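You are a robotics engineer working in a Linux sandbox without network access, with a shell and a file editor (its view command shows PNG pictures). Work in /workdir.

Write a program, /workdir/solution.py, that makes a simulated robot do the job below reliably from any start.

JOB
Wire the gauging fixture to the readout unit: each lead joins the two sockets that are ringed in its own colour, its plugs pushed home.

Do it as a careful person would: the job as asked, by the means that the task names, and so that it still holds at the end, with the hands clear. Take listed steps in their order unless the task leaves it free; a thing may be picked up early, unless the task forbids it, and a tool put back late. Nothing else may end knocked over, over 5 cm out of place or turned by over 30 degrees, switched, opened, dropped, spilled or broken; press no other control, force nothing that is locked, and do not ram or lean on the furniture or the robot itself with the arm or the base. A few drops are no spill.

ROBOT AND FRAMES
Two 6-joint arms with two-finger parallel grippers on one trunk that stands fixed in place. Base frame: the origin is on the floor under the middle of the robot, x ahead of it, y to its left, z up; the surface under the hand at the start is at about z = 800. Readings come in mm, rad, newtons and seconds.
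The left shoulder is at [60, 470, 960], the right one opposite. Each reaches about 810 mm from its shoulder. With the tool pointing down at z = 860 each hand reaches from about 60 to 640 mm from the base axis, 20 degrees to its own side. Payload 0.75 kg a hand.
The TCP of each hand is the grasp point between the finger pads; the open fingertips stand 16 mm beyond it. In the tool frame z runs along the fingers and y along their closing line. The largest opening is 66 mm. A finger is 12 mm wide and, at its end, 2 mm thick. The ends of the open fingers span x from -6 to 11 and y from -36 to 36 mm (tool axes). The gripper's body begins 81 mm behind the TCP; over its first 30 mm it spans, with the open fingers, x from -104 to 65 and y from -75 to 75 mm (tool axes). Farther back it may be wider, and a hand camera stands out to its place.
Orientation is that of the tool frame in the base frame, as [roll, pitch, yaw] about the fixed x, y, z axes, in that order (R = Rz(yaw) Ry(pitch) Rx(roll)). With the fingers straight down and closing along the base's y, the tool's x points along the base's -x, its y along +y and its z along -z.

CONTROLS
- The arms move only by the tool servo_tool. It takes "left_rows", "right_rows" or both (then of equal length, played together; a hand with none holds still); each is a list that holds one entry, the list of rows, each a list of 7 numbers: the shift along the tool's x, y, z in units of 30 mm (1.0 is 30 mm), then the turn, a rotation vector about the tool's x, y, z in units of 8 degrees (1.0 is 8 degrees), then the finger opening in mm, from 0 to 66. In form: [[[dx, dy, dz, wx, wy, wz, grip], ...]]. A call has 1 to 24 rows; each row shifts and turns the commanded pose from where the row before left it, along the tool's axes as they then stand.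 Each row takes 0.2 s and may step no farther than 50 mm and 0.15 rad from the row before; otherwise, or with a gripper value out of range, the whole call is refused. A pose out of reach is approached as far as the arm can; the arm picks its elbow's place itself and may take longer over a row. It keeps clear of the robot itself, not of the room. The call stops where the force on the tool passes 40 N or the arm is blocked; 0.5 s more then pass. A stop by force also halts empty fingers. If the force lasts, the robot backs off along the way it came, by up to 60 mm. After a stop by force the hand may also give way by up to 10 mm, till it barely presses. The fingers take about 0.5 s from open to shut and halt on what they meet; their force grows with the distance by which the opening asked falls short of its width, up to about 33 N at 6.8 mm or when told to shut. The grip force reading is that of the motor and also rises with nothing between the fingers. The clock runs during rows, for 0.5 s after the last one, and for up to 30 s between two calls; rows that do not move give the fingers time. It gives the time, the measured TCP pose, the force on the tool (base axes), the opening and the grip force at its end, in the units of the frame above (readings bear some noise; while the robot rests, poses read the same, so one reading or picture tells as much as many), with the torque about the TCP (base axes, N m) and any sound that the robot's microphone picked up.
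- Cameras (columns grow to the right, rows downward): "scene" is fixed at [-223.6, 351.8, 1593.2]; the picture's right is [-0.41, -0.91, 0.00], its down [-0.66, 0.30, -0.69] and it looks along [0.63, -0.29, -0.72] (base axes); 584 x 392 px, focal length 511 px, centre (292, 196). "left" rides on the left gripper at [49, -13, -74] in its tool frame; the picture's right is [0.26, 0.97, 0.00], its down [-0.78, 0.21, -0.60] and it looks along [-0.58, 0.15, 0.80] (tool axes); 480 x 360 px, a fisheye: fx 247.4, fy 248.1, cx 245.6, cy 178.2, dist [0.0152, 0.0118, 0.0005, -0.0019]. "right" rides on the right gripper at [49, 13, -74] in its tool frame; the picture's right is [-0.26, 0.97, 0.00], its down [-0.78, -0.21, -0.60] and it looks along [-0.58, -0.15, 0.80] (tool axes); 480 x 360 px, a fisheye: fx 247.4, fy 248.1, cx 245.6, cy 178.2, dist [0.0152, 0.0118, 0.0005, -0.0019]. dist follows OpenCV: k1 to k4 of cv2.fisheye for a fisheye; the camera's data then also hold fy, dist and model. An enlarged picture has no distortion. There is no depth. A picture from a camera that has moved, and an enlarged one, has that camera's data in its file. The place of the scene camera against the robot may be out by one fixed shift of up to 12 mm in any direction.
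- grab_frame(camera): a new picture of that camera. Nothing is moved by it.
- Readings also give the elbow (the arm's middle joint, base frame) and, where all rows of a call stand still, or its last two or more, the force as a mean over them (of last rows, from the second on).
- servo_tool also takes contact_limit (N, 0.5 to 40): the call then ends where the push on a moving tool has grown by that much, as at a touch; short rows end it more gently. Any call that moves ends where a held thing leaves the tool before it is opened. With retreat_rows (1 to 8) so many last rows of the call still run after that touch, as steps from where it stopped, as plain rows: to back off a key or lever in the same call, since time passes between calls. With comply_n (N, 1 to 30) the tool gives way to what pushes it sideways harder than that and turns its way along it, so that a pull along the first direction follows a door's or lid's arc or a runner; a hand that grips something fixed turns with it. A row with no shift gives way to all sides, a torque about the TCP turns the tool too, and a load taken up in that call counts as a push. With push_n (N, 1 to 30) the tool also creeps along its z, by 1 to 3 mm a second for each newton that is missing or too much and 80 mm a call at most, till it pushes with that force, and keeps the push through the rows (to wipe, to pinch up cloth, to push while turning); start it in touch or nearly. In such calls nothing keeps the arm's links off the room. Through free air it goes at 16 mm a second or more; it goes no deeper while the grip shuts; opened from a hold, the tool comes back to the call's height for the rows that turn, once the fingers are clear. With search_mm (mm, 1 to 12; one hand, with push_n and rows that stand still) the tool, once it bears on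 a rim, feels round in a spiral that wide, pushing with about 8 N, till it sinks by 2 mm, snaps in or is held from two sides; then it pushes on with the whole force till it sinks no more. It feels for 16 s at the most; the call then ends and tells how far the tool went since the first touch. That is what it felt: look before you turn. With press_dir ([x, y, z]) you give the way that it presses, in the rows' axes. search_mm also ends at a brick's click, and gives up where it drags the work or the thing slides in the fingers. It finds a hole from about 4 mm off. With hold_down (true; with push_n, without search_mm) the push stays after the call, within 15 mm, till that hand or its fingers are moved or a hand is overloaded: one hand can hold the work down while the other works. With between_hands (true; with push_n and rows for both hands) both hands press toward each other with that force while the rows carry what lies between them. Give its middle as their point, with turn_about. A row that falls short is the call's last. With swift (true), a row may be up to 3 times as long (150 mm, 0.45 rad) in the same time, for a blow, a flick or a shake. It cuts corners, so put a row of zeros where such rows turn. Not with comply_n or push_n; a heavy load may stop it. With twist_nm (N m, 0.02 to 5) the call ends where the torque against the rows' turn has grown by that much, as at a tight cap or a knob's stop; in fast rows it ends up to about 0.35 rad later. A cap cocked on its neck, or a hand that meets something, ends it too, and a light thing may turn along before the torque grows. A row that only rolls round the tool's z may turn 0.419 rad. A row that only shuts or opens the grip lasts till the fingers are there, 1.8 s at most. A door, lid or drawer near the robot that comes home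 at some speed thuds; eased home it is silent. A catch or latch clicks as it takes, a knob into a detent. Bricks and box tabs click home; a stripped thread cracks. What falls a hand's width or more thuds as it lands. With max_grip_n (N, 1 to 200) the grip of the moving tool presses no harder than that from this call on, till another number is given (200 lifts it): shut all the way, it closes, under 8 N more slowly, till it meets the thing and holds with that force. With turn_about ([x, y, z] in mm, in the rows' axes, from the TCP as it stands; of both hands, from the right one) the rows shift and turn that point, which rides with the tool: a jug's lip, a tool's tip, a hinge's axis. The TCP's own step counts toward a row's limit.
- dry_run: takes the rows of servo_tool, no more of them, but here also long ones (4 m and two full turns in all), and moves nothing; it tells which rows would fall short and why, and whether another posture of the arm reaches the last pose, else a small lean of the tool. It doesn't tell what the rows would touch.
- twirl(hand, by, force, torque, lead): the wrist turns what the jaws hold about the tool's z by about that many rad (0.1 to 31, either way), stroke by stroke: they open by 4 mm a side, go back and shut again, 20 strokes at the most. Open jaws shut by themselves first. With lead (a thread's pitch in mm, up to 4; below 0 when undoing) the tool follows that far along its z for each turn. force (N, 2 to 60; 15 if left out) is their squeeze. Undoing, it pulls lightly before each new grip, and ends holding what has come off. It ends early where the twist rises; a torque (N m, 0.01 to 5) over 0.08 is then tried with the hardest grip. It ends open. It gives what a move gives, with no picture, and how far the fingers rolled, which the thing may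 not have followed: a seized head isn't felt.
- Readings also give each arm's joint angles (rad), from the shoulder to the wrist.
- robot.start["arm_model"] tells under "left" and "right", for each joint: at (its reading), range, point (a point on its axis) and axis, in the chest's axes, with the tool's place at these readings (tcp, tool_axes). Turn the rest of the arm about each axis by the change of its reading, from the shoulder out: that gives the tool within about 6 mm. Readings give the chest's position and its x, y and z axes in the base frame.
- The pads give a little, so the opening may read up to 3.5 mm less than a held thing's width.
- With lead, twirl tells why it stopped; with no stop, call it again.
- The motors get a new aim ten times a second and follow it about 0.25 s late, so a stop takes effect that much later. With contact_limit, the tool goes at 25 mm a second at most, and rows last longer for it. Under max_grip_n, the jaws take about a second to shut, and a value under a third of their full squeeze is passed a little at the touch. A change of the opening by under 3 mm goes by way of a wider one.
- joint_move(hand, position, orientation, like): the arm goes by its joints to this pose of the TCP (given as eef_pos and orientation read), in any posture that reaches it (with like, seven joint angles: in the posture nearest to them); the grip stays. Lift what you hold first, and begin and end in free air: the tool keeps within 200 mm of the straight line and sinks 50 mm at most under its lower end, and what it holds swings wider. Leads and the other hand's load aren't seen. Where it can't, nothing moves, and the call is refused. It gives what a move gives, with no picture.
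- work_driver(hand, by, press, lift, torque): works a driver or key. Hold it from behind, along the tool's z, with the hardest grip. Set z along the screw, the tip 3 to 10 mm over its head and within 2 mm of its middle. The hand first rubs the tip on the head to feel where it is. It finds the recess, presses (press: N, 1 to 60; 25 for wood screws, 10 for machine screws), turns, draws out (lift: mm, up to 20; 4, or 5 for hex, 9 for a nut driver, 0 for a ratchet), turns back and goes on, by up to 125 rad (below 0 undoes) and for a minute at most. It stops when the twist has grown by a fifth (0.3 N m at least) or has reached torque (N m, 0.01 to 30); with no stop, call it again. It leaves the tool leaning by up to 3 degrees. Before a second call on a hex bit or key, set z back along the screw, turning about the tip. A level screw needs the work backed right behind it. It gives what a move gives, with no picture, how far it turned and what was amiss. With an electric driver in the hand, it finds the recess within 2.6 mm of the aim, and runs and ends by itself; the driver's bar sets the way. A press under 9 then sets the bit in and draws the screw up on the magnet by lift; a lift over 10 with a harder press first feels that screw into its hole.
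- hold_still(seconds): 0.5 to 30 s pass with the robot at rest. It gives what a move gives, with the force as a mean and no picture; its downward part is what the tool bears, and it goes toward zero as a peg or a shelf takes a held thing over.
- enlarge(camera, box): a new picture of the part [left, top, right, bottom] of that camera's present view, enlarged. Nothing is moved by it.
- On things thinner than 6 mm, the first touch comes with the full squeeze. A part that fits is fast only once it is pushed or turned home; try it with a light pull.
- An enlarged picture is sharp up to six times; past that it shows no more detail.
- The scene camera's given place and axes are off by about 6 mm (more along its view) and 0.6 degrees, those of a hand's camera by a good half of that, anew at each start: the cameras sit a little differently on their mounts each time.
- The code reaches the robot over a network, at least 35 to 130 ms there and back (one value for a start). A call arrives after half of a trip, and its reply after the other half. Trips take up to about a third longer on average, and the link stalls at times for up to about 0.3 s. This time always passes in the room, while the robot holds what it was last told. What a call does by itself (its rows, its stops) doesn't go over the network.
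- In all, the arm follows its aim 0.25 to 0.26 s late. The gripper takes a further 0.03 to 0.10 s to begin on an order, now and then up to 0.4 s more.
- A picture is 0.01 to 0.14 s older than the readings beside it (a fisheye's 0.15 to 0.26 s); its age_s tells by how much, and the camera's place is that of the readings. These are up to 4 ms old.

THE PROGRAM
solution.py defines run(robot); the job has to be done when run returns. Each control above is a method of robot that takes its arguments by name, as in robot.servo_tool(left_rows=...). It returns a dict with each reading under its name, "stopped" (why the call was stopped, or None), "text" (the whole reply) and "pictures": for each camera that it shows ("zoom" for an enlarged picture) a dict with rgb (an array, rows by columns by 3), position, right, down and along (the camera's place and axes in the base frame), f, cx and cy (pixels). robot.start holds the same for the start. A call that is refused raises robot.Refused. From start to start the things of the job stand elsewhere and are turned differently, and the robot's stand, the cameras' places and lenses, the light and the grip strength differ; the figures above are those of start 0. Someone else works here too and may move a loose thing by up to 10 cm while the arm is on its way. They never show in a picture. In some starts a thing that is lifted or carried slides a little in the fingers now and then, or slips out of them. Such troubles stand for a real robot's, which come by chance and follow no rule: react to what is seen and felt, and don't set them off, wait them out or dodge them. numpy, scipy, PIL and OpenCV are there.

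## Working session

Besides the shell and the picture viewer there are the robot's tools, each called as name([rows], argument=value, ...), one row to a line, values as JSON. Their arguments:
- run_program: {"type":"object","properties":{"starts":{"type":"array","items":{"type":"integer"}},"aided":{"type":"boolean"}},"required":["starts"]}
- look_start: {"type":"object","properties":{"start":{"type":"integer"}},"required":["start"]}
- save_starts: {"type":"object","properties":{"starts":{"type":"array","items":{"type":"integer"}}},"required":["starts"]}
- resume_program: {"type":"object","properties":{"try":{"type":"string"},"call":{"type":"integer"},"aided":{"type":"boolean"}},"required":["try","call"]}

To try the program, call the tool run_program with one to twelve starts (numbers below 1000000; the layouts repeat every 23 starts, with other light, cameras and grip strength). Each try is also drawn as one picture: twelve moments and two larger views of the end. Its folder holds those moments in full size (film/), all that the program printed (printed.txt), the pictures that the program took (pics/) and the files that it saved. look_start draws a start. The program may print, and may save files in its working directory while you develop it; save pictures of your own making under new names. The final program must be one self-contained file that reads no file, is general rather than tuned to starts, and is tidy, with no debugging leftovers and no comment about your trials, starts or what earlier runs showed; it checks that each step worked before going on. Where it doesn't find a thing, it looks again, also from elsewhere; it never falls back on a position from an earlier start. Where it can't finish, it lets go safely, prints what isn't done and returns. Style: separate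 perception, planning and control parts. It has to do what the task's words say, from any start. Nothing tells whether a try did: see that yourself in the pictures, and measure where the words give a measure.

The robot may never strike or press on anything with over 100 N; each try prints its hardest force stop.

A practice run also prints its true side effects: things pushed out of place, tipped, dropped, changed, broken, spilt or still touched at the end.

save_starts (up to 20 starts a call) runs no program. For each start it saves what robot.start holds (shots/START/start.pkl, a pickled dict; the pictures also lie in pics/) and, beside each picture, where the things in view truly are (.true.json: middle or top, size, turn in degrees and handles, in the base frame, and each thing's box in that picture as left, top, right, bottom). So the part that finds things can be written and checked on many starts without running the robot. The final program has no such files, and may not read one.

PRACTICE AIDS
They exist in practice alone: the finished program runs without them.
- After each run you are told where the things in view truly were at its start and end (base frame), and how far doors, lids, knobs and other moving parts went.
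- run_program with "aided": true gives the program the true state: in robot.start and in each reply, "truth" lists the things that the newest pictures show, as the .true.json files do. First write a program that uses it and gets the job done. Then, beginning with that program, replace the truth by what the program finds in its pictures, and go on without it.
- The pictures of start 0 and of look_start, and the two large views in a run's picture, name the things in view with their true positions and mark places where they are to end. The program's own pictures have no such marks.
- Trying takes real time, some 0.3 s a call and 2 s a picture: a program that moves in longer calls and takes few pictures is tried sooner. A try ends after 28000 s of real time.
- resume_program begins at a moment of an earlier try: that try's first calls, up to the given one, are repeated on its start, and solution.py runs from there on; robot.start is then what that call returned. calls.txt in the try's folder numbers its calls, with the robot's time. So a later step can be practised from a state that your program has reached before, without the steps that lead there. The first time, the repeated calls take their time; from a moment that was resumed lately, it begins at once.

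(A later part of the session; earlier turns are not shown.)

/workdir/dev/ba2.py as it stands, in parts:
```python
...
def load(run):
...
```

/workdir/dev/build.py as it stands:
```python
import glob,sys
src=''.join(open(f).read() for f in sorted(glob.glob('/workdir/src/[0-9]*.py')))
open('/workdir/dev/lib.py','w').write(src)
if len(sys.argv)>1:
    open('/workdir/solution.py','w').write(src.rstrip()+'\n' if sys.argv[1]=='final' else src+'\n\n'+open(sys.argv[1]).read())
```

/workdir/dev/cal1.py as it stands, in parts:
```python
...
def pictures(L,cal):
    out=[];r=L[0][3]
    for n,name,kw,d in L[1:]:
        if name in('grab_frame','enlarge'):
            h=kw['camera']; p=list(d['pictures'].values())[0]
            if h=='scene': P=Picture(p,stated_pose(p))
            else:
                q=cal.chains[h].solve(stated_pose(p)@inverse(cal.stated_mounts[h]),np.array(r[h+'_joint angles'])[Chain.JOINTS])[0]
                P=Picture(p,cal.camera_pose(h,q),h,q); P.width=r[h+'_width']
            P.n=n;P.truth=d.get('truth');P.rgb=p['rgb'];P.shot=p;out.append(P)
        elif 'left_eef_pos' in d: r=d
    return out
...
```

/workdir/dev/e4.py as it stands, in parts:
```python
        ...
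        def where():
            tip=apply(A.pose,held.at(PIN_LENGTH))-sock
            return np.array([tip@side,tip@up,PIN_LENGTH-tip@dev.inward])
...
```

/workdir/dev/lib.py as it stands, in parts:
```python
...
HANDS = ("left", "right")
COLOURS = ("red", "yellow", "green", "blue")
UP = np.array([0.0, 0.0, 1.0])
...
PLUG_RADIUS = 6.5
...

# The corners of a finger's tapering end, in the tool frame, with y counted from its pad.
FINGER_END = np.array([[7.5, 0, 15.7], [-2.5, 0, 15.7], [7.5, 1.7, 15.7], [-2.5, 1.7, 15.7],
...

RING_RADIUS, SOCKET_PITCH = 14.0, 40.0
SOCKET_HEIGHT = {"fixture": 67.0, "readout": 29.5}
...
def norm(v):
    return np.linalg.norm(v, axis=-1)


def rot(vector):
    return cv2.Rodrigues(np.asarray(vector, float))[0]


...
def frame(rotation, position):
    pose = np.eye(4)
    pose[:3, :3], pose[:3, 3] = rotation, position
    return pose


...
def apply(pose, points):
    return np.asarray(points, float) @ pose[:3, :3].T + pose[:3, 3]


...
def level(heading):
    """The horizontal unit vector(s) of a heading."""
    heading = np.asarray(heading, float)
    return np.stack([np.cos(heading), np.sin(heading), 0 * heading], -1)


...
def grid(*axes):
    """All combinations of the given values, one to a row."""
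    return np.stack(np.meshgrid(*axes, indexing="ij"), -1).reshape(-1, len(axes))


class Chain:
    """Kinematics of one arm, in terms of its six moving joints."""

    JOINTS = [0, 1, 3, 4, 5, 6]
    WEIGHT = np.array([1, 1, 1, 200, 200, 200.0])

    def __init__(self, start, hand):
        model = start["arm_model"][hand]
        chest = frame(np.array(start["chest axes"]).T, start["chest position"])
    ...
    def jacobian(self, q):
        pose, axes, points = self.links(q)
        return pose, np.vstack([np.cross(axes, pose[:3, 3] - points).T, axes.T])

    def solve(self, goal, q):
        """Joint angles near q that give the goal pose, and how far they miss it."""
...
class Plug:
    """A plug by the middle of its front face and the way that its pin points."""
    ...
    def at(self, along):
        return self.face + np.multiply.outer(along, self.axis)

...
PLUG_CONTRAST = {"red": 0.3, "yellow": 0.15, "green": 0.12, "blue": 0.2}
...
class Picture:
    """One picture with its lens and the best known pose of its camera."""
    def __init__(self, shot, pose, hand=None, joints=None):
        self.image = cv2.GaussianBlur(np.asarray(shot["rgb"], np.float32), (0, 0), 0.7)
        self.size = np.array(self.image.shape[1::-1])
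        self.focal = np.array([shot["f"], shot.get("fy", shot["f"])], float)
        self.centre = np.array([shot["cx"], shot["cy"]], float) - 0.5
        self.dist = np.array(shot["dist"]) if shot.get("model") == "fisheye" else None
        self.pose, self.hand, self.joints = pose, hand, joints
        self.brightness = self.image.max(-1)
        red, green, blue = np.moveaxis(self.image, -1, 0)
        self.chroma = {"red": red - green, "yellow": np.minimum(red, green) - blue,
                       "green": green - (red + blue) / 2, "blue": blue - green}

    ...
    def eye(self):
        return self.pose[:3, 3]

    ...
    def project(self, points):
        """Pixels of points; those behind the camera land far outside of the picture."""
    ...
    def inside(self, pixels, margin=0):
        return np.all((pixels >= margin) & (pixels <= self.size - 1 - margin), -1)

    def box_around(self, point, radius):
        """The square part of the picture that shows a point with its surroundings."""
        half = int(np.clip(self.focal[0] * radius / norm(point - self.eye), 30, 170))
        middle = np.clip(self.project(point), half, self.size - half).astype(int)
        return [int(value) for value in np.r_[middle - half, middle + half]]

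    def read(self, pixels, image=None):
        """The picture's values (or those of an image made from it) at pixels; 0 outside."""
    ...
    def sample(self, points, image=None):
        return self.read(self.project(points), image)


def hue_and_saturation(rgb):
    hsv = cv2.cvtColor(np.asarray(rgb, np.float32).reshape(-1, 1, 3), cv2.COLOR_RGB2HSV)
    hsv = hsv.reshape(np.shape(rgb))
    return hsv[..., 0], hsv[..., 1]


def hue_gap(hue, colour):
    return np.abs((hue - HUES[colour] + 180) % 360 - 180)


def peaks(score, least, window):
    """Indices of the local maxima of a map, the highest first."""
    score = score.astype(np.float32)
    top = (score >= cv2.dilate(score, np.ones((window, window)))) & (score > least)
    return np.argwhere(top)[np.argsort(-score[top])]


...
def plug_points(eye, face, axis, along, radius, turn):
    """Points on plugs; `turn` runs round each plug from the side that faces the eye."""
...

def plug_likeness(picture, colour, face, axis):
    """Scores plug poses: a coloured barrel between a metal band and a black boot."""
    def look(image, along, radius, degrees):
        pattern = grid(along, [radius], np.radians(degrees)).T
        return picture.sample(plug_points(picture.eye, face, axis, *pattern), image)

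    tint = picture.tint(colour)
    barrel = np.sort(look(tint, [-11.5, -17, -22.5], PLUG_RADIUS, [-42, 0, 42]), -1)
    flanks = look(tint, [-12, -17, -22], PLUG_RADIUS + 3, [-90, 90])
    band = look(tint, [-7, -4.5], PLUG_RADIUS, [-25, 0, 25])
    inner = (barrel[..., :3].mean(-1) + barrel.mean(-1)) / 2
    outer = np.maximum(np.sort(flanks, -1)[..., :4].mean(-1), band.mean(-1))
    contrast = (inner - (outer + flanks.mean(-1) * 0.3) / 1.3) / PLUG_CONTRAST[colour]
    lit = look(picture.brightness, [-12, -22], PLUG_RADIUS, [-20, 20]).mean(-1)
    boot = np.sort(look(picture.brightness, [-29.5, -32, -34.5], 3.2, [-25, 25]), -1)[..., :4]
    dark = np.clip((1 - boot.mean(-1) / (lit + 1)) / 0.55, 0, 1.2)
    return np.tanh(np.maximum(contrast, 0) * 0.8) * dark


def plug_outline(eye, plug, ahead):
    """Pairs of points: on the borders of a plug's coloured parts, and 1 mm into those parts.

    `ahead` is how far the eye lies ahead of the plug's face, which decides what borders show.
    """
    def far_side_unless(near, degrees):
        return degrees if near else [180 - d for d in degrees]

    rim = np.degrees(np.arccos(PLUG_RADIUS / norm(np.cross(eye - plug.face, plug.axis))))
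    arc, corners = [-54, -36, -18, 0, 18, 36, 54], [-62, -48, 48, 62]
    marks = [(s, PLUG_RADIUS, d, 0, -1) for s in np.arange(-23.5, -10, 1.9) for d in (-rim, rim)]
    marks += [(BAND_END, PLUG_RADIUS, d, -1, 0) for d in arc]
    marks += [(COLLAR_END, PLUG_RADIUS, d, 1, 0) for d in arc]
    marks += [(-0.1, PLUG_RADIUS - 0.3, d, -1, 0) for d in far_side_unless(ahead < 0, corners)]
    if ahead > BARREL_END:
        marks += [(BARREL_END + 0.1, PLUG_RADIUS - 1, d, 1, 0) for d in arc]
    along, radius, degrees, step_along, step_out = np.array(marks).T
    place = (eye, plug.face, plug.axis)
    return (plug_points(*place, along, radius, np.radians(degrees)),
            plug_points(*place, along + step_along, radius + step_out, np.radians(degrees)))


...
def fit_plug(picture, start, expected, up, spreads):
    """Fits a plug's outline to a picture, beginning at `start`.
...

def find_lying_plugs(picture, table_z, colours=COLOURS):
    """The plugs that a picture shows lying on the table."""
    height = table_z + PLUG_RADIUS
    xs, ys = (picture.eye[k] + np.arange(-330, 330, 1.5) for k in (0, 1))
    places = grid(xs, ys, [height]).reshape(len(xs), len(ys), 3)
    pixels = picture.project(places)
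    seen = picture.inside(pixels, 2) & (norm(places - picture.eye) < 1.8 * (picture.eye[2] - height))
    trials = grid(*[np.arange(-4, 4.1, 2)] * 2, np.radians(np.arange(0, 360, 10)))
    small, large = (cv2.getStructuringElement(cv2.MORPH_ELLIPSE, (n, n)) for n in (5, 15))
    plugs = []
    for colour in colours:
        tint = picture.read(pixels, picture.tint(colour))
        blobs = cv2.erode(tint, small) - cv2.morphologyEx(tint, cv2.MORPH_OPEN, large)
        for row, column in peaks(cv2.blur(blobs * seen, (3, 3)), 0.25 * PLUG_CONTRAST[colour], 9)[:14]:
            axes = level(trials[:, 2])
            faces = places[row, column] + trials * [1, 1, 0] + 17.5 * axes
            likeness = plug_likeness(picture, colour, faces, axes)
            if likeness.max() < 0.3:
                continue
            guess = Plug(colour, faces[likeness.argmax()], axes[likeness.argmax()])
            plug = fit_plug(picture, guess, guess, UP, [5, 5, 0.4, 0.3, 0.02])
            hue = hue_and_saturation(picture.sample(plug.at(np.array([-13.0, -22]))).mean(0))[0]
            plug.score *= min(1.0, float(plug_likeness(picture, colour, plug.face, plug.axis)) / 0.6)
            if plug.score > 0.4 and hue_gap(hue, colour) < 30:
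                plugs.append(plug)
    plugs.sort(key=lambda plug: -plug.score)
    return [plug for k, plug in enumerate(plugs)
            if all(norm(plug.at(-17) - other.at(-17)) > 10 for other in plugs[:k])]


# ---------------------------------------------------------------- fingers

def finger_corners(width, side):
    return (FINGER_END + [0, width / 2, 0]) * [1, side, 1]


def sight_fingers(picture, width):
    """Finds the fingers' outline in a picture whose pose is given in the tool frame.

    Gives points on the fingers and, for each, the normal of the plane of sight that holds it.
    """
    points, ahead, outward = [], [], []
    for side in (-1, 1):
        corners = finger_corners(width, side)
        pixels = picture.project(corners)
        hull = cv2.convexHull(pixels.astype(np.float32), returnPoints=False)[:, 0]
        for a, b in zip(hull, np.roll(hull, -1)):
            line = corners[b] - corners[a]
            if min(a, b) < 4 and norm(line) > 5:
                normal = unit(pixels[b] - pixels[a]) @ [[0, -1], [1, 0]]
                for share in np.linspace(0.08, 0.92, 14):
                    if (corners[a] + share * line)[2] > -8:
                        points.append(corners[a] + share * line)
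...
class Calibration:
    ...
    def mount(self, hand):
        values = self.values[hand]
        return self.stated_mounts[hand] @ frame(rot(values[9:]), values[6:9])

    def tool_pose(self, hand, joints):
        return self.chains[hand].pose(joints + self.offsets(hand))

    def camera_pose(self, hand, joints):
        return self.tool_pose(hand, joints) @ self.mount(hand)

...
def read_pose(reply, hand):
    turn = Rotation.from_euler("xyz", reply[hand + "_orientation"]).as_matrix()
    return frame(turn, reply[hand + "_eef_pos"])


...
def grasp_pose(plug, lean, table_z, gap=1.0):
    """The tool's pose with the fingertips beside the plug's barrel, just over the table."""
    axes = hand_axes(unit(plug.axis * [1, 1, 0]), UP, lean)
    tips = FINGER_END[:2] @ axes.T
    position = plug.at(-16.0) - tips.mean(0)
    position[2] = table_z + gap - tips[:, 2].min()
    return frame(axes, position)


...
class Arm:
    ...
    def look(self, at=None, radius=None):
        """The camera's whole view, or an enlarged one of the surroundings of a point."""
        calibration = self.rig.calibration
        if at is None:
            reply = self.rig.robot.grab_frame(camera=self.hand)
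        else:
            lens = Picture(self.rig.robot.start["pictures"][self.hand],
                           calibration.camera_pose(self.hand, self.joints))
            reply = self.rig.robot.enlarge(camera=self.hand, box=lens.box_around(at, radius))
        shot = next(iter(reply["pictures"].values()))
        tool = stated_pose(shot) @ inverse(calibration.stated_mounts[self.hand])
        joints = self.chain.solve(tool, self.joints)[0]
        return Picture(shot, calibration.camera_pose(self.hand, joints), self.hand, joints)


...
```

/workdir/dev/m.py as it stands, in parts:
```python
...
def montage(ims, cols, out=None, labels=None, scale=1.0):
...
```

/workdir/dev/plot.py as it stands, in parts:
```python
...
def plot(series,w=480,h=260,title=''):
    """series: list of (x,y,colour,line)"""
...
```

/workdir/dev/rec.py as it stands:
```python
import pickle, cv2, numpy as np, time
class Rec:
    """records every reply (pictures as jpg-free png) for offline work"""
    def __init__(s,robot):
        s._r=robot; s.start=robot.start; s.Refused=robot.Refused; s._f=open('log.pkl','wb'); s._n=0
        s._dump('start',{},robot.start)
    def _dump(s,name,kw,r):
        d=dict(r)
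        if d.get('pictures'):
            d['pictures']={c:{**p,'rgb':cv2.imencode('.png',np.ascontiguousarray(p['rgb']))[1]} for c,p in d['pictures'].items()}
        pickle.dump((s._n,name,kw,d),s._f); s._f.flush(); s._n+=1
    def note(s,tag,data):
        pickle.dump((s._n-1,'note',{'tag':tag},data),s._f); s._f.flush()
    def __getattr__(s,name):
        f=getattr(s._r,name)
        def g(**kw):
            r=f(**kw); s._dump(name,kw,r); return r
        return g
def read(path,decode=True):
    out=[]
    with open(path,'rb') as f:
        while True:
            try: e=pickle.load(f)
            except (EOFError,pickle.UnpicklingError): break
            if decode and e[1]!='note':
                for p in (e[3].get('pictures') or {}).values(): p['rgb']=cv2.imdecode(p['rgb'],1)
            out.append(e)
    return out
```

View /workdir/view/a.png

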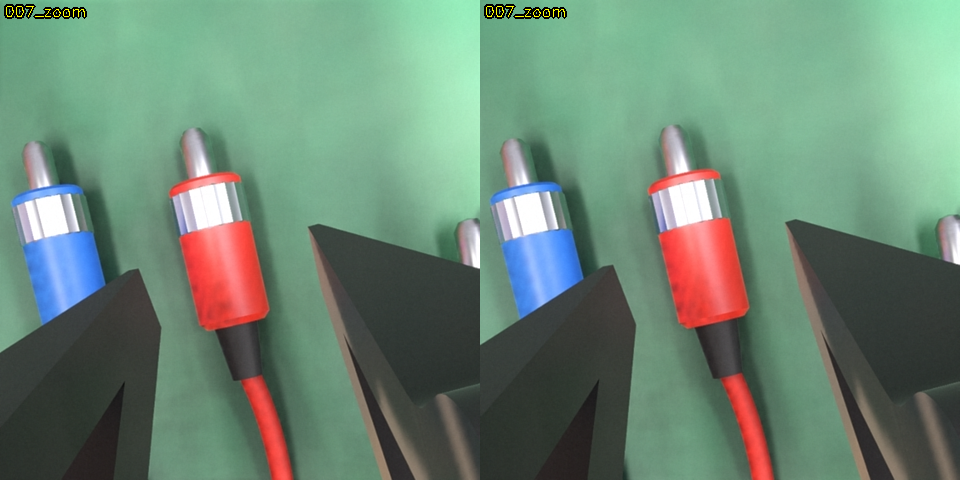

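```bash
cd /workdir; python dev/build.py; python - <<'E'
import sys; sys.path.insert(0,'/workdir/dev')
from lib import *; from rec import read; from cal1 import pictures; import pickle
L=read('runs/011_start0/log.pkl'); cal=pickle.load(open('runs/005_start0/cal.pkl','rb'))
P=pictures(L,cal)[0]; colour='red'; picture=P
height = cal.table_z + PLUG_RADIUS
xs, ys = (picture.eye[k] + np.arange(-330, 330, 1.5) for k in (0, 1))
places = grid(xs, ys, [height]).reshape(len(xs), len(ys), 3)
pixels = picture.project(places)
seen = picture.inside(pixels, 2) & (norm(places - picture.eye) < 1.8 * (picture.eye[2] - height))
trials = grid(*[np.arange(-4, 4.1, 2)] * 2, np.radians(np.arange(0, 360, 10)))
small, large = (cv2.getStructuringElement(cv2.MORPH_ELLIPSE, (n, n)) for n in (5, 15))
tint = picture.read(pixels, picture.tint(colour))
blobs = cv2.erode(tint, small) - cv2.morphologyEx(tint, cv2.MORPH_OPEN, large)
for row, column in peaks(cv2.blur(blobs * seen, (3, 3)), 0.25 * PLUG_CONTRAST[colour], 9)[:14]:
    axes = level(trials[:, 2]); faces = places[row, column] + trials * [1, 1, 0] + 17.5 * axes
    likeness = plug_likeness(picture, colour, faces, axes); k=likeness.argmax()
    guess = Plug(colour, faces[k], axes[k]); plug = fit_plug(picture, guess, guess, UP, [5, 5, 0.4, 0.3, 0.02])
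    print(places[row,column],likeness.max(),guess,plug,plug_likeness(picture, colour, plug.face, plug.axis))
E
```

```text
[ 298.49 -118.74  807.02] 1.1035155 Plug(colour='red', face=array([ 278.99, -122.74,  807.02]), axis=array([-1.,  0.,  0.]), score=0.0) Plug(colour='red', face=array([ 278.46, -124.84,  807.08]), axis=array([-1.  ,  0.01,  0.  ]), score=0.3170731707317073) 0.7400586
[ 275.99 -120.24  807.02] 0.22266683 Plug(colour='red', face=array([ 287.23, -129.64,  807.02]), axis=array([ 0.64, -0.77,  0.  ]), score=0.0) Plug(colour='red', face=array([ 289.33, -129.67,  807.03]), axis=array([ 0.73, -0.68, -0.  ]), score=0.12195121951219512) 0.14647375
[ 316.49 -120.24  807.02] 0.27898076 Plug(colour='red', face=array([ 312.5 , -134.68,  807.02]), axis=array([-0.34, -0.94,  0.  ]), score=0.0) Plug(colour='red', face=array([ 315.74, -134.31,  807.  ]), axis=array([-0.14, -0.99, -0.  ]), score=0.14634146341463414) 0.09998713
[ 326.99 -139.74  807.02] 0.34170836 Plug(colour='red', face=array([ 311.49, -143.74,  807.02]), axis=array([-1.,  0.,  0.]), score=0.0) Plug(colour='red', face=array([ 310.14, -142.88,  807.03]), axis=array([-1.  ,  0.03, -0.  ]), score=0.24390243902439024) 0.18493237
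```

```bash
cd /workdir; cat > dev/fm.py <<'E'
import sys; sys.path.insert(0,'/workdir/dev')
from lib import *; from rec import read; from cal1 import pictures; import pickle; from m import montage
L=read('runs/007_start0/log.pkl'); cal=pickle.load(open('runs/005_start0/cal.pkl','rb'))
Ps=[P for P in pictures(L,cal) if P.hand and P.dist is not None]
SEC=np.array([[15.7,-2.5,7.5,0,1.7],[-20,-15.2,14.7,3.5,18],[-35,-20,24,5,27],[-50,-26,31,5,36],[-78,-26,31,5,36]])
ims=[]
for P in [Ps[0],Ps[3],Ps[4],Ps[6],Ps[9],Ps[10]]:
    P.pose=cal.mount(P.hand); im=cv2.resize(P.rgb[...,::-1],None,fx=1.3,fy=1.3); im=np.clip(255*(im/255.)**.6,0,255).astype(np.uint8).copy()
    for s in(-1,1):
        R=[]
        for z,x0,x1,y0,y1 in SEC:
            c=np.array([[x0,y0,z],[x1,y0,z],[x1,y1,z],[x0,y1,z]])+[0,P.width/2,0]; c[:,1]*=s; R.append(c)
        segs=[(c[k],c[(k+1)%4]) for c in R[:-1] for k in range(4)]+[(a[k],b[k]) for a,b in zip(R,R[1:]) for k in range(4)]
        for a,b in segs:
            px=(P.project(np.linspace(a,b,15))+.5)*1.3
            for u,v in zip(px,px[1:]):
                if np.abs([u,v]).max()<900: cv2.line(im,tuple(u.astype(int)),tuple(v.astype(int)),(0,255,255),1)
    ims.append(im)
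montage(ims,3,'view/a.png')
E
python dev/fm.py
```

```text
(no output)
```

View /workdir/view/a.png

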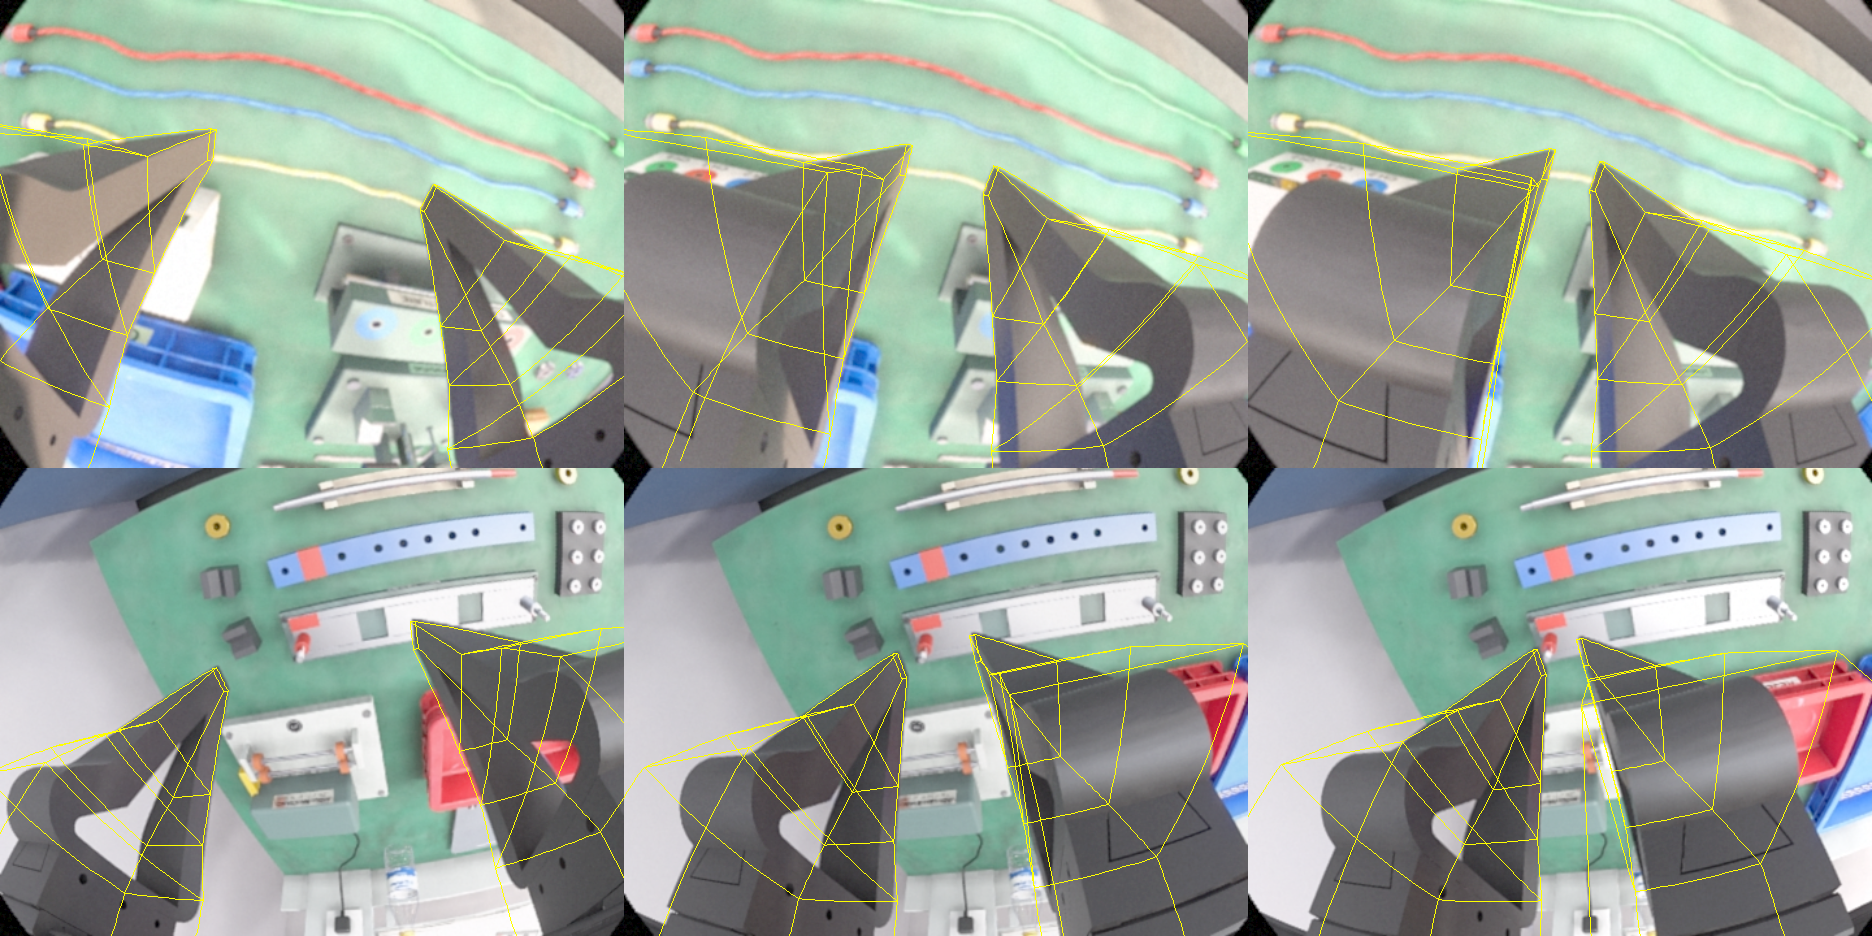

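```bash
cd /workdir; python - <<'E'
import re
def sub(path,a,b):
    s=open(path).read(); assert s.count(a)==1,(path,a,s.count(a)); open(path,'w').write(s.replace(a,b))
def between(path,a,b,new):
    s=open(path).read(); i=s.index(a); j=s.index(b,i) if b else len(s); open(path,'w').write(s[:i]+new+s[j:])
between('src/10_geometry.py',"# The corners of a finger's tapering end","RING_RADIUS,",'''# Cross sections of a finger in the tool frame: z, the span in x, the span in y from its pad.
FINGER = ((15.7, (-2.5, 7.5), (0, 1.7)), (-20, (-15.2, 14.7), (3.5, 17.7)),
          (-35, (-20, 24), (2, 20)), (-50, (-26, 31), (1, 21)), (-66, (-26, 31), (1, 21)))

''')
sub('src/10_geometry.py',"class Chain:",'''def finger_corners(width, side):
    """The four corners of each cross section of one finger, from its tip backward."""
    corners = np.array([grid(xs, ys, [z]) for z, xs, ys in FINGER])
    return (corners + [0, width / 2, 0]) * [1, side, 1]


class Chain:''')
between('src/24_plugs.py',"def finger_corners","def sight_fingers","")
sub('src/24_plugs.py',"corners = finger_corners(width, side)\n","corners = finger_corners(width, side)[:2].reshape(-1, 3)\n")
sub('src/40_planning.py',"FINGER_END[:2] @ axes.T","finger_corners(0, 1)[0, ::2] @ axes.T")
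sub('src/20_picture.py',"        self.brightness = self.image.max(-1)\n","        self.clear = np.ones(self.image.shape[:2], np.float32)\n        self.brightness = self.image.max(-1)\n")
sub('src/20_picture.py',"    def box_around(",'''    def hide_fingers(self, tool, width):
        """Marks the pixels that the fingers cover as not clear."""
        for side in (-1, 1):
            corners = apply(tool, finger_corners(width, side))
            for near, far in zip(corners, corners[1:]):
                pixels = np.clip(self.project(np.linspace(near, far, 4)), -3000, 3000)
                cv2.fillConvexPoly(self.clear, cv2.convexHull(pixels.reshape(-1, 2).astype(int)), 0)

    def box_around(''')
sub('src/50_control.py',"        return Picture(shot, calibration.camera_pose(self.hand, joints), self.hand, joints)\n",
'''        picture = Picture(shot, calibration.camera_pose(self.hand, joints), self.hand, joints)
        picture.hide_fingers(calibration.tool_pose(self.hand, joints), self.width)
        return picture
''')
sub('dev/cal1.py',"P.width=r[h+'_width']","P.width=r[h+'_width']; P.hide_fingers(cal.tool_pose(h,q),P.width)")
between('src/24_plugs.py',"def plug_likeness","def plug_outline",'''def plug_likeness(picture, colour, face, axis):
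    """Scores plug poses by the parts in line: pin, metal band, barrel, black boot and cable."""
    tint = picture.tint(colour) / PLUG_CONTRAST[colour]
    layers = np.dstack([tint, picture.brightness, picture.clear])

    def look(along, radius, degrees):
        pattern = grid(along, radius, np.radians(degrees)).T
        return np.moveaxis(picture.sample(plug_points(picture.eye, face, axis, *pattern), layers), -1, 0)

    def lowest(values, share):
        return np.sort(values, -1)[..., :max(1, round(share * values.shape[-1]))].mean(-1)

    def passes(value, needed):
        return np.tanh(np.maximum(value, 0) / needed)

    barrel = look([-11, -15, -19, -24], [PLUG_RADIUS], [-45, 0, 45])
    flanks = look([-12, -17, -23], [PLUG_RADIUS + 2.5], [-90, 90])
    band = look([-7, -4.5], [PLUG_RADIUS], [-30, 0, 30])
    shoulders = look([-31, -34], [7.0], [-90, 90])
    boot = look([-30, -32, -34], [3.0], [-25, 25])
    cable = look([-41], [-4, -2, 0, 2, 4], [90])
    pin = look([3, 5], [2.5], [-20, 20])

    inner = (lowest(barrel[0], 0.4) + barrel[0].mean(-1)) / 2
    likeness = passes(inner - lowest(flanks[0], 0.85), 0.7) * passes(inner - band[0].mean(-1), 0.8)
    likeness *= passes(inner - lowest(shoulders[0], 0.75), 0.5) * passes(inner - pin[0].mean(-1), 0.4)
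    black = lowest(boot[1], 0.7) + 5
    likeness *= passes(1 - black / (barrel[1].mean(-1) + 1), 0.4)
    likeness *= passes(1 - black / (shoulders[1].max(-1) + 1), 0.2)
    likeness *= passes(band[1].mean(-1) / black - 0.6, 0.8)
    hidden = cable[2].mean(-1) < 0.5
    likeness *= np.where(hidden, 0.85, 0.6 + 0.4 * passes(cable[0].max(-1) - boot[0].mean(-1), 0.6))
    return likeness * (np.concatenate([barrel[2], band[2], boot[2]], -1).mean(-1) > 0.85)


''')
between('src/24_plugs.py',"def find_lying_plugs","# ---------------------------------------------------------------- fingers",'''def find_lying_plugs(picture, table_z, colours=COLOURS):
    """The plugs that a picture shows lying on the table, the surest first."""
    height = table_z + PLUG_RADIUS
    xs, ys = (picture.eye[k] + np.arange(-330, 330, 1.5) for k in (0, 1))
    places = grid(xs, ys, [height]).reshape(len(xs), len(ys), 3)
    pixels = picture.project(places)
    seen = picture.read(pixels, picture.clear) * (norm(places - picture.eye) < 1.8 * (picture.eye[2] - height))
    trials = grid(*[np.arange(-3, 3.1, 1.5)] * 2, np.radians(np.arange(0, 360, 10)))
    axes = level(trials[:, 2])
    small, large = (cv2.getStructuringElement(cv2.MORPH_ELLIPSE, (n, n)) for n in (5, 15))
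    plugs = []
    for colour in colours:
        tint = picture.read(pixels, picture.tint(colour))
        blobs = cv2.morphologyEx(tint, cv2.MORPH_OPEN, small) - cv2.morphologyEx(tint, cv2.MORPH_OPEN, large)
        blobs = cv2.GaussianBlur(blobs * seen, (0, 0), 3)
        for row, column in peaks(blobs, 0.15 * PLUG_CONTRAST[colour], 7)[:14]:
            faces = places[row, column] + trials * [1, 1, 0] + 17.5 * axes
            likeness = plug_likeness(picture, colour, faces, axes)
            if likeness.max() < 0.12:
                continue
            guess = Plug(colour, faces[likeness.argmax()], axes[likeness.argmax()])
            plug = fit_plug(picture, guess, guess, UP, [5, 5, 0.4, 0.3, 0.02])
            hue = hue_and_saturation(picture.sample(plug.at(np.array([-13.0, -22]))).mean(0))[0]
            plug.score *= np.sqrt(plug_likeness(picture, colour, plug.face, plug.axis))
            if plug.score > 0.2 and hue_gap(hue, colour) < 30:
                plugs.append(plug)
    plugs.sort(key=lambda plug: -plug.score)
    return [plug for k, plug in enumerate(plugs)
            if all(norm(plug.at(-17) - other.at(-17)) > 10 for other in plugs[:k])]


''')
E
python dev/build.py; cat > dev/pl1.py <<'E'
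import sys; sys.path.insert(0,'/workdir/dev')
from lib import *; from rec import read; from cal1 import pictures; import pickle,time
np.set_printoptions(precision=2,suppress=True,linewidth=200)
good={c:[] for c in COLOURS};bad=[];missed=[];T=0;N=0
for run in sys.argv[1:]:
    L=read(run+'/log.pkl'); cal=pickle.load(open(run+'/cal.pkl','rb'))
    TP=[]
    for t in L[0][3]['truth']:
        if t['name'].endswith('plug'):
            ax=level(np.radians(t['yaw']+90)); TP.append(Plug(t['name'].split()[0],np.array(t['centre'])+14*ax+[6,-2,0],ax))
    for P in pictures(L,cal):
        t=time.time(); F=find_lying_plugs(P,cal.table_z); T+=time.time()-t;N+=1; hit=set()
        for f in F:
            m=[k for k,p in enumerate(TP) if p.colour==f.colour and norm(p.face-f.face)<8 and p.axis@f.axis>0.95]
            if m: good[f.colour].append(f.score); hit.add(m[0])
            else: bad.append((round(float(f.score),2),run[-2:],P.n,f.colour,f.face[:2].round().tolist(),int(np.degrees(np.arctan2(f.axis[1],f.axis[0])))))
        for k,p in enumerate(TP):
            if k not in hit and P.sample(p.at(np.array([9.,-10,-25,-40])),P.clear).min()>.99 and norm(p.face-P.eye)<1.6*(P.eye[2]-806): missed.append((run[-2:],P.n,p.colour,int(norm(p.face-P.eye))))
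for c in COLOURS: print(c,len(good[c]),np.percentile(good[c],[0,10,50,90]))
print(len(bad),sorted(bad)[::-1][:12]); print(len(missed),missed[:30]); print(T/N)
E
python dev/pl1.py runs/005_start0 runs/005_start23
```

```text
red 74 [0.22 0.33 0.54 0.77]
yellow 45 [0.25 0.3  0.45 0.58]
green 38 [0.23 0.31 0.6  0.78]
blue 67 [0.21 0.26 0.46 0.73]
72 [(0.5, 't0', 153, 'yellow', [420.0, -112.0], -108), (0.47, 't0', 91, 'green', [248.0, 410.0], 112), (0.46, 't0', 186, 'green', [424.0, -28.0], 67), (0.4, 't0', 156, 'yellow', [422.0, -112.0], -93), (0.39, 't0', 67, 'green', [262.0, 408.0], 72), (0.36, 't0', 219, 'green', [563.0, 42.0], 93), (0.36, '23', 153, 'yellow', [419.0, -112.0], -110), (0.35, '23', 186, 'green', [423.0, -30.0], 71), (0.33, '23', 198, 'green', [563.0, 37.0], 90), (0.3, 't0', 201, 'green', [562.0, -73.0], -88), (0.3, 't0', 150, 'green', [557.0, -84.0], -101), (0.3, 't0', 141, 'green', [563.0, 36.0], 89)]
69 [('t0', 13, 'blue', 200), ('t0', 13, 'yellow', 209), ('t0', 43, 'red', 390), ('t0', 43, 'yellow', 389), ('t0', 46, 'yellow', 386), ('t0', 52, 'green', 345), ('t0', 61, 'yellow', 279), ('t0', 67, 'green', 312), ('t0', 67, 'yellow', 294), ('t0', 70, 'green', 384), ('t0', 70, 'yellow', 392), ('t0', 73, 'blue', 314), ('t0', 73, 'yellow', 321), ('t0', 76, 'green', 357), ('t0', 76, 'yellow', 326), ('t0', 82, 'green', 306), ('t0', 91, 'green', 313), ('t0', 100, 'blue', 252), ('t0', 130, 'green', 368), ('t0', 130, 'yellow', 347), ('t0', 136, 'blue', 332), ('t0', 136, 'yellow', 333), ('t0', 144, 'green', 251), ('t0', 144, 'yellow', 219), ('t0', 147, 'green', 327), ('t0', 150, 'green', 461), ('t0', 150, 'green', 344), ('t0', 150, 'blue', 438), ('t0', 150, 'yellow', 457), ('t0', 171, 'green', 211)]
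0.531349602010515
```

```bash
cd /workdir; python dev/build.py dev/e4.py
```

```text
(no output)
```

run_program(starts=[0], aided=true)

```text
start 0: the program ran to its end; ended at 391 s after 187 calls; force stops 0; side effects: none; picture: runs/012_start0/film.png
truly, at the start (base frame, mm): green lead middle [251.0, 151.0, 802.0]; green plug middle [247.0, 400.0, 806.0], turned 0.0 degrees; green plug middle [248.0, -97.0, 806.0], turned -180.0 degrees; red lead middle [295.0, 120.0, 803.0]; red plug middle [292.0, 364.0, 806.0], turned 0.0 degrees; red plug middle [292.0, -124.0, 806.0], turned 180.0 degrees; blue lead middle [325.0, 120.0, 803.0]; blue plug middle [321.0, 369.0, 806.0], turned 0.0 degrees; blue plug middle [321.0, -129.0, 806.0], turned 180.0 degrees; yellow lead middle [364.0, 147.0, 803.0]; yellow plug middle [357.0, 390.0, 806.0], turned 1.0 degrees; yellow plug middle [364.0, -97.0, 806.0], turned -179.0 degrees; dial arm middle [588.0, 316.0, 925.0], turned to -0.0 degrees (shut 0.0, open 100.0); drill bush middle [334.0, -240.0, 815.0], turned -90.0 degrees; drill bush middle [370.0, -240.0, 815.0], turned -90.0 degrees; drill bush middle [406.0, -240.0, 815.0], turned -90.0 degrees
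truly, at the end (base frame, mm): green lead middle [251.0, 151.0, 802.0]; green plug middle [247.0, 400.0, 806.0], turned 0.0 degrees; green plug middle [248.0, -98.0, 806.0], turned -180.0 degrees; red lead middle [414.0, 147.0, 838.0]; red plug middle [487.0, 343.0, 807.0], turned -150.0 degrees; red plug middle [340.0, -57.0, 807.0], turned 28.0 degrees; blue lead middle [324.0, 120.0, 802.0]; blue plug middle [323.0, 369.0, 807.0], turned -4.0 degrees; blue plug middle [322.0, -129.0, 807.0], turned 180.0 degrees; yellow lead middle [364.0, 147.0, 802.0]; yellow plug middle [357.0, 390.0, 807.0], turned 1.0 degrees; yellow plug middle [364.0, -97.0, 806.0], turned -180.0 degrees; dial arm middle [588.0, 316.0, 925.0], turned to -0.0 degrees (shut 0.0, open 100.0); shaft blank middle [274.0, -480.0, 819.0], turned 90.0 degrees; bush plate middle [338.0, -480.0, 806.0], turned -88.0 degrees; vee block middle [332.0, -685.0, 815.0], turned -12.0 degrees
truly, parts that move: dial arm turns from 0 (shut) to 100 (open) degrees: -0 at the start, -0 to -0 on the way, -0 at the end; right bench drawer slides from 0 (shut) to 340 (open) mm: 0 at the start, 0 to 0 on the way, 0 at the end
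```

```bash
cd /workdir; cat runs/012_start0/my.txt | cut -c1-330
```

```text
travel right [1.1, 0.61, 1.18, -0.2, 1.84, -0.47] None miss 3.34
low [-0.9  0.1 -1.3] F [-0.1  1.3  2.2] lag [-5.6 -6.1 -9.1 -5.2  9.8  2.7]  
at [ 0.1 -0.5  0.8] F [-4.3 -7.7  1.7] lag [ -6.1  -7.5 -17.6  -2.6   2.1   4. ]  
expected Plug(colour='red', face=array([16.9,  0.1, 21.6]), axis=array([0.9, 0. , 0.5]), score=np.float32(0.9473786))
   held [16.2  1.  22. ] 33.4 0.85
ring (array([-0. , -0.6,  0.7]), np.float64(0.1852717898987274))
   held [16.2  1.1 21.8] 33.9 0.85
[0, 0] [ 1.1 -0.6 16.4] [-1.8 -0.1 13.6] [ 1.2 -0.8 10.9]
     [ 0.8 -1.2  1. ] [-9.5 -7.3  0. ] 5.2 heard: snap | stopped in row 3 (right hand): it sank and bears again, or is held from two sides; the commanded pose is now the measured one
     pull | 0 27.4 2.8 pop
   held [15.6  0.3 23.7] 33.4 0.85
[2, 0] [ 3.   6.5 15.3] [ 0.3  2.4 13.8] [1.3 2.7 9.7]
     [-0.1 -2.2  1.2] [-10.6  -8.8   3.7] 5.7 heard: snap | stopped in row 3 (right hand): it sank and bears again, or is held from two sides; the commanded pose is now the measured one
     pull | 0 21.5 4.0 pop
   held [16.1  0.9 22.3] 34.1 0.83
[-2, 0] [ 5.9 -0.4 10.2] [ 4.6 -1.9  9.9] [ 0.7 -1.1  8.3]
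     [ 0.7 -1.   0.9] [-10.9  -9.    3.3] 4.6 heard: snap | stopped in row 3 (right hand): it sank and bears again, or is held from two sides; the commanded pose is now the measured one
     pull | 0 24.0 3.3 pop
   held [15.4  0.4 23.8] 34.8 0.79
[0, 2] [4.3 3.6 9.7] [2.1 3.  9.7] [-0.3  3.5  9.7]
     [-1.4  0.8  6.1] [-11.7   1.7  -1.1] 16.8 : [[1.0, 0.0, 0.0003], [0.0, 1.0, 0.0], [-0.0003, 0.0, 1.0]]
     pull | 0 8.4 3.5  | 4 13.2 3.1 
   held [14.8 -0.4 22.7] 29.2 0.56
[0, -2] [1.7 4.2 8.4] [0.6 3.7 8.6] [-1.3  4.6  9. ]
     [-7.   5.3  4.4] [-12.    1.4  -1.8] 18.0 : [[1.0, 0.0, 0.0004], [0.0, 1.0, 0.0], [-0.0004, 0.0, 1.0]]
     pull | 0 4.8 -1.3  | 4 4.9 1.6  | 8 5.8 2.2  | 12 15.7 2.4 
   held [14.2  0.6 20.5] 26.3 0.34
[3.5, 0] [-0.7  0.8 23.8] [-4.   6.3 19.1] [-5.4  6.9 18.8]
     [-11.3   7.5   2.4] [-12.4  -0.4  -1.8] 18.4 : [[1.0, 0.0, 0.0003], [0.0, 1.0, 0.0], [-0.0003, 0.0, 1.0]]
     pull | 0 4.0 3.7  | 4 13.6 3.9 
   held [15.1  0.1 17.5] 10.1 0.37
[-3.5, 0] [-5.  10.2 16. ] [-6.1 12.8 11.4] [-4.2  1.2 10.1]
     [-8.7 -4.8  3.7] [-13.9  -2.4  -0.3] 18.0 : [[1.0, 0.0, 0.0003], [0.0, 1.0, 0.0], [-0.0003, 0.0, 1.0]]
     pull | 0 4.2 5.6  | 4 7.0 6.7  | 8 17.7 2.2 
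   held [15.8  0.2 15.5] 0.5 0.24
[0, 3.5] [-5.3  3.4 24.5] [-0.3  2.9 13.3] [-2.8  4.3  7.2]
     [-6.7  2.8  2.6] [-15.2  -2.3   0.5] 17.8 : [[1.0, 0.0, 0.0002], [0.0, 1.0, -0.0001], [-0.0002, 0.0001, 1.0]]
     pull | 0 3.9 7.0  | 4 14.7 4.0 
   held [17.  -0.2 14.7] -2.2 0.2
[0, -3.5] [ 1.2 -2.5 17.4] [-1.2 -4.5 14.3] [-5.1  0.2  6. ]
     [-5.5 15.3  2. ] [-15.2  -2.8   1.7] 17.0 : [[1.0, 0.0, 0.0003], [0.0, 1.0, 0.0001], [-0.0003, -0.0001, 1.0]]
     pull | 0 19.4 8.0 
travel left [0.75, 0.0, 2.09, -0.38, 1.48, -0.7] None miss 7.34
low [ 2.1 -3.3  1.3] F [-3.6  2.5  1.9] lag [ -4.3 -11.2 -11.6   4.7   8.4  -1.6]  
at [-0.3 -2.   0.6] F [-2.3 -1.8  6.3] lag [ -8.8 -11.3   3.5  -2.2   4.2  -0.8]  
expected Plug(colour='red', face=array([19.3,  0.6, 22.4]), axis=array([ 0.9, -0. ,  0.5]), score=np.float32(0.79173076))
   held [17.9  1.4 23.3] 32.6 0.65
travel left [-0.02, 0.04, 2.23, 1.33, 0.96, -2.04] None miss 6.0
ring (array([-0.2,  1.1,  0. ]), np.float64(0.20416734637312))
   held [17.8  0.7 24.3] 30.1 0.71
[0, 0] [-0.3  3.1 18.5] [ 1.4 -0.8 15.9] [-0.1 -0.3 11.1]
     [ 0.1 -2.1 -0.6] [-1.4  1.7  8.8] 3.7 heard: snap | stopped in row 3 (left hand): it sank and bears again, or is held from two sides; the commanded pose is now the measured one
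     pull | 0 20.6 5.0 pop
   held [18.2  0.2 22.3] 31.3 0.76
[2, 0] [ 2.5  1.8 16.9] [ 1.2  0.2 11.2] [ 0.  -0.8 10.9]
     [-0.5 -2.4 -0. ] [-2.2 -0.4  9.3] 6.0 heard: snap | stopped in row 3 (left hand): it sank and bears again, or is held from two sides; the commanded pose is now the measured one
     pull | 0 16.3 5.4 pop
   held [18.1  0.1 24. ] 27.3 0.76
[-2, 0] [-1.8 -2.3 17.7] [-1.3  0.5 12.7] [0.1 1.7 8.8]
     [-0.9 -2.1 -0.8] [-1.   1.   8.9] 3.2 heard: snap | stopped in row 3 (left hand): it sank and bears again, or is held from two sides; the commanded pose is now the measured one
     pull | 0 15.0 5.4 pop
   held [18.4  0.3 21.8] 29.6 0.71
[0, 2] [-0.8  2.  18. ] [-2.6  2.9  8.9] [-1.2  2.7  8.8]
     [-0.8  0.5 -0.1] [-2.7 -0.3  9. ] 3.0 heard: snap | stopped in row 3 (left hand): it sank and bears again, or is held from two sides; the commanded pose is now the measured one
     pull | 0 14.1 5.3 pop
   held [18.2  0.3 22.1] 32.3 0.66
[0, -2] [-2.2  1.8 13.4] [ 2.4 -1.5 11.2] [ 3.9 -2.3 12. ]
     [-0.6 -0.4 -0.1] [0.7 0.2 9.4] 11.0 heard: snap | stopped in row 3 (left hand): it sank and bears again, or is held from two sides; the commanded pose is now the measured one
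     pull | 0 15.8 5.6 pop
   held [17.3  0.3 24.4] 32.9 0.76
[3.5, 0] [ 9.5  1.3 16.9] [ 7.4  2.  11. ] [6.3 2.1 8.7]
     [16.3 -0.8  8. ] [-1.1  0.7  9.9] 12.1 : [[1.0, 0.0, 0.0001], [0.0, 1.0, 0.0], [-0.0001, 0.0, 1.0]]
   held [17.7 -0.2 23.7] 27.1 0.68
[-3.5, 0] [-5.4  0.9 10.9] [-4.7  1.1 11.5] [-4.7  1.1  9.9]
     [-1.3 -1.6 -0.7] [ 0.1 -0.7  8.7] 3.5 heard: snap | stopped in row 3 (left hand): it sank and bears again, or is held from two sides; the commanded pose is now the measured one
     pull | 0 15.5 6.4 pop
   held [18.1  0.4 21.4] 28.6 0.59
[0, 3.5] [-0.9  8.7 12.2] [-1.4  4.3 12.2] [-0.8  3.5 10.9]
     [-0.2  0.1 -0.2] [-5.3  1.8  9. ] 5.9 heard: snap | stopped in row 3 (left hand): it sank and bears again, or is held from two sides; the commanded pose is now the measured one
     pull | 0 3.3 15.6  | 4 16.3 4.5 pop
   held [17.4  0.4 22. ] 33.8 0.63
[0, -3.5] [-0.7 -2.2  9.1] [ 0.4 -4.1  9.6] [ 0.1 -4.1  9.4]
     [-0.6 -0.9  0.2] [1.1 1.  9.3] 7.1 heard: snap | stopped in row 3 (left hand): it sank and bears again, or is held from two sides; the commanded pose is now the measured one
     pull | 0 19.6 5.4 pop
```

```bash
cd /workdir; python - <<'E'
import sys; sys.path.insert(0,'/workdir/dev')
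from lib import *; from rec import read
import pickle; from plot import plot; from m import montage
np.set_printoptions(precision=2,suppress=True,linewidth=220)
L=read('runs/009_start0/log.pkl',False)
ch={h:Chain(L[0][3],h) for h in HANDS}
def commands(L):
    T={};out=[]
    for n,name,kw,d in L[1:]:
        if name=='note' : continue
        if name=='joint_move': T[kw['hand']]=frame(Rotation.from_euler('xyz',kw['orientation']).as_matrix(),kw['position']); h=kw['hand']
        elif name=='servo_tool':
            for h in HANDS:
                if h+'_rows' in kw and h in T:
                    for r in kw[h+'_rows'][0]: T[h]=T[h]@frame(rot(np.array(r[3:6])*np.radians(8)),np.array(r[:3])*30)
                    break
        elif name!='hold_still': continue
        if h in T:
            q=np.array(d[h+'_joint angles'])[Chain.JOINTS]; qc=ch[h].solve(T[h],q)[0]; qp=ch[h].solve(read_pose(d,h),q)[0]
            J=ch[h].jacobian(q)[1]; J[:3]/=1e3
            out.append((h,name,qc,q,qp,-J.T@np.r_[d[h+'_force'],d[h+'_ft_torque']],d['t']))
    return out
O=commands(L); ims=[]
for h in HANDS:
    o=[x for x in O if x[0]==h][3:-3]
    X=np.array([x[2]-x[4] for x in o])*1e3;Y=np.array([x[5] for x in o])
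    for j in range(6): ims.append(plot([(X[:60,j],Y[:60,j],(255,0,0),1),(X[60:,j],Y[60:,j],(0,0,255),0)],title='%s j%d tau vs lag'%(h,j)))
montage(ims,3,'view/a.png')
E
```

```text
(no output)
```

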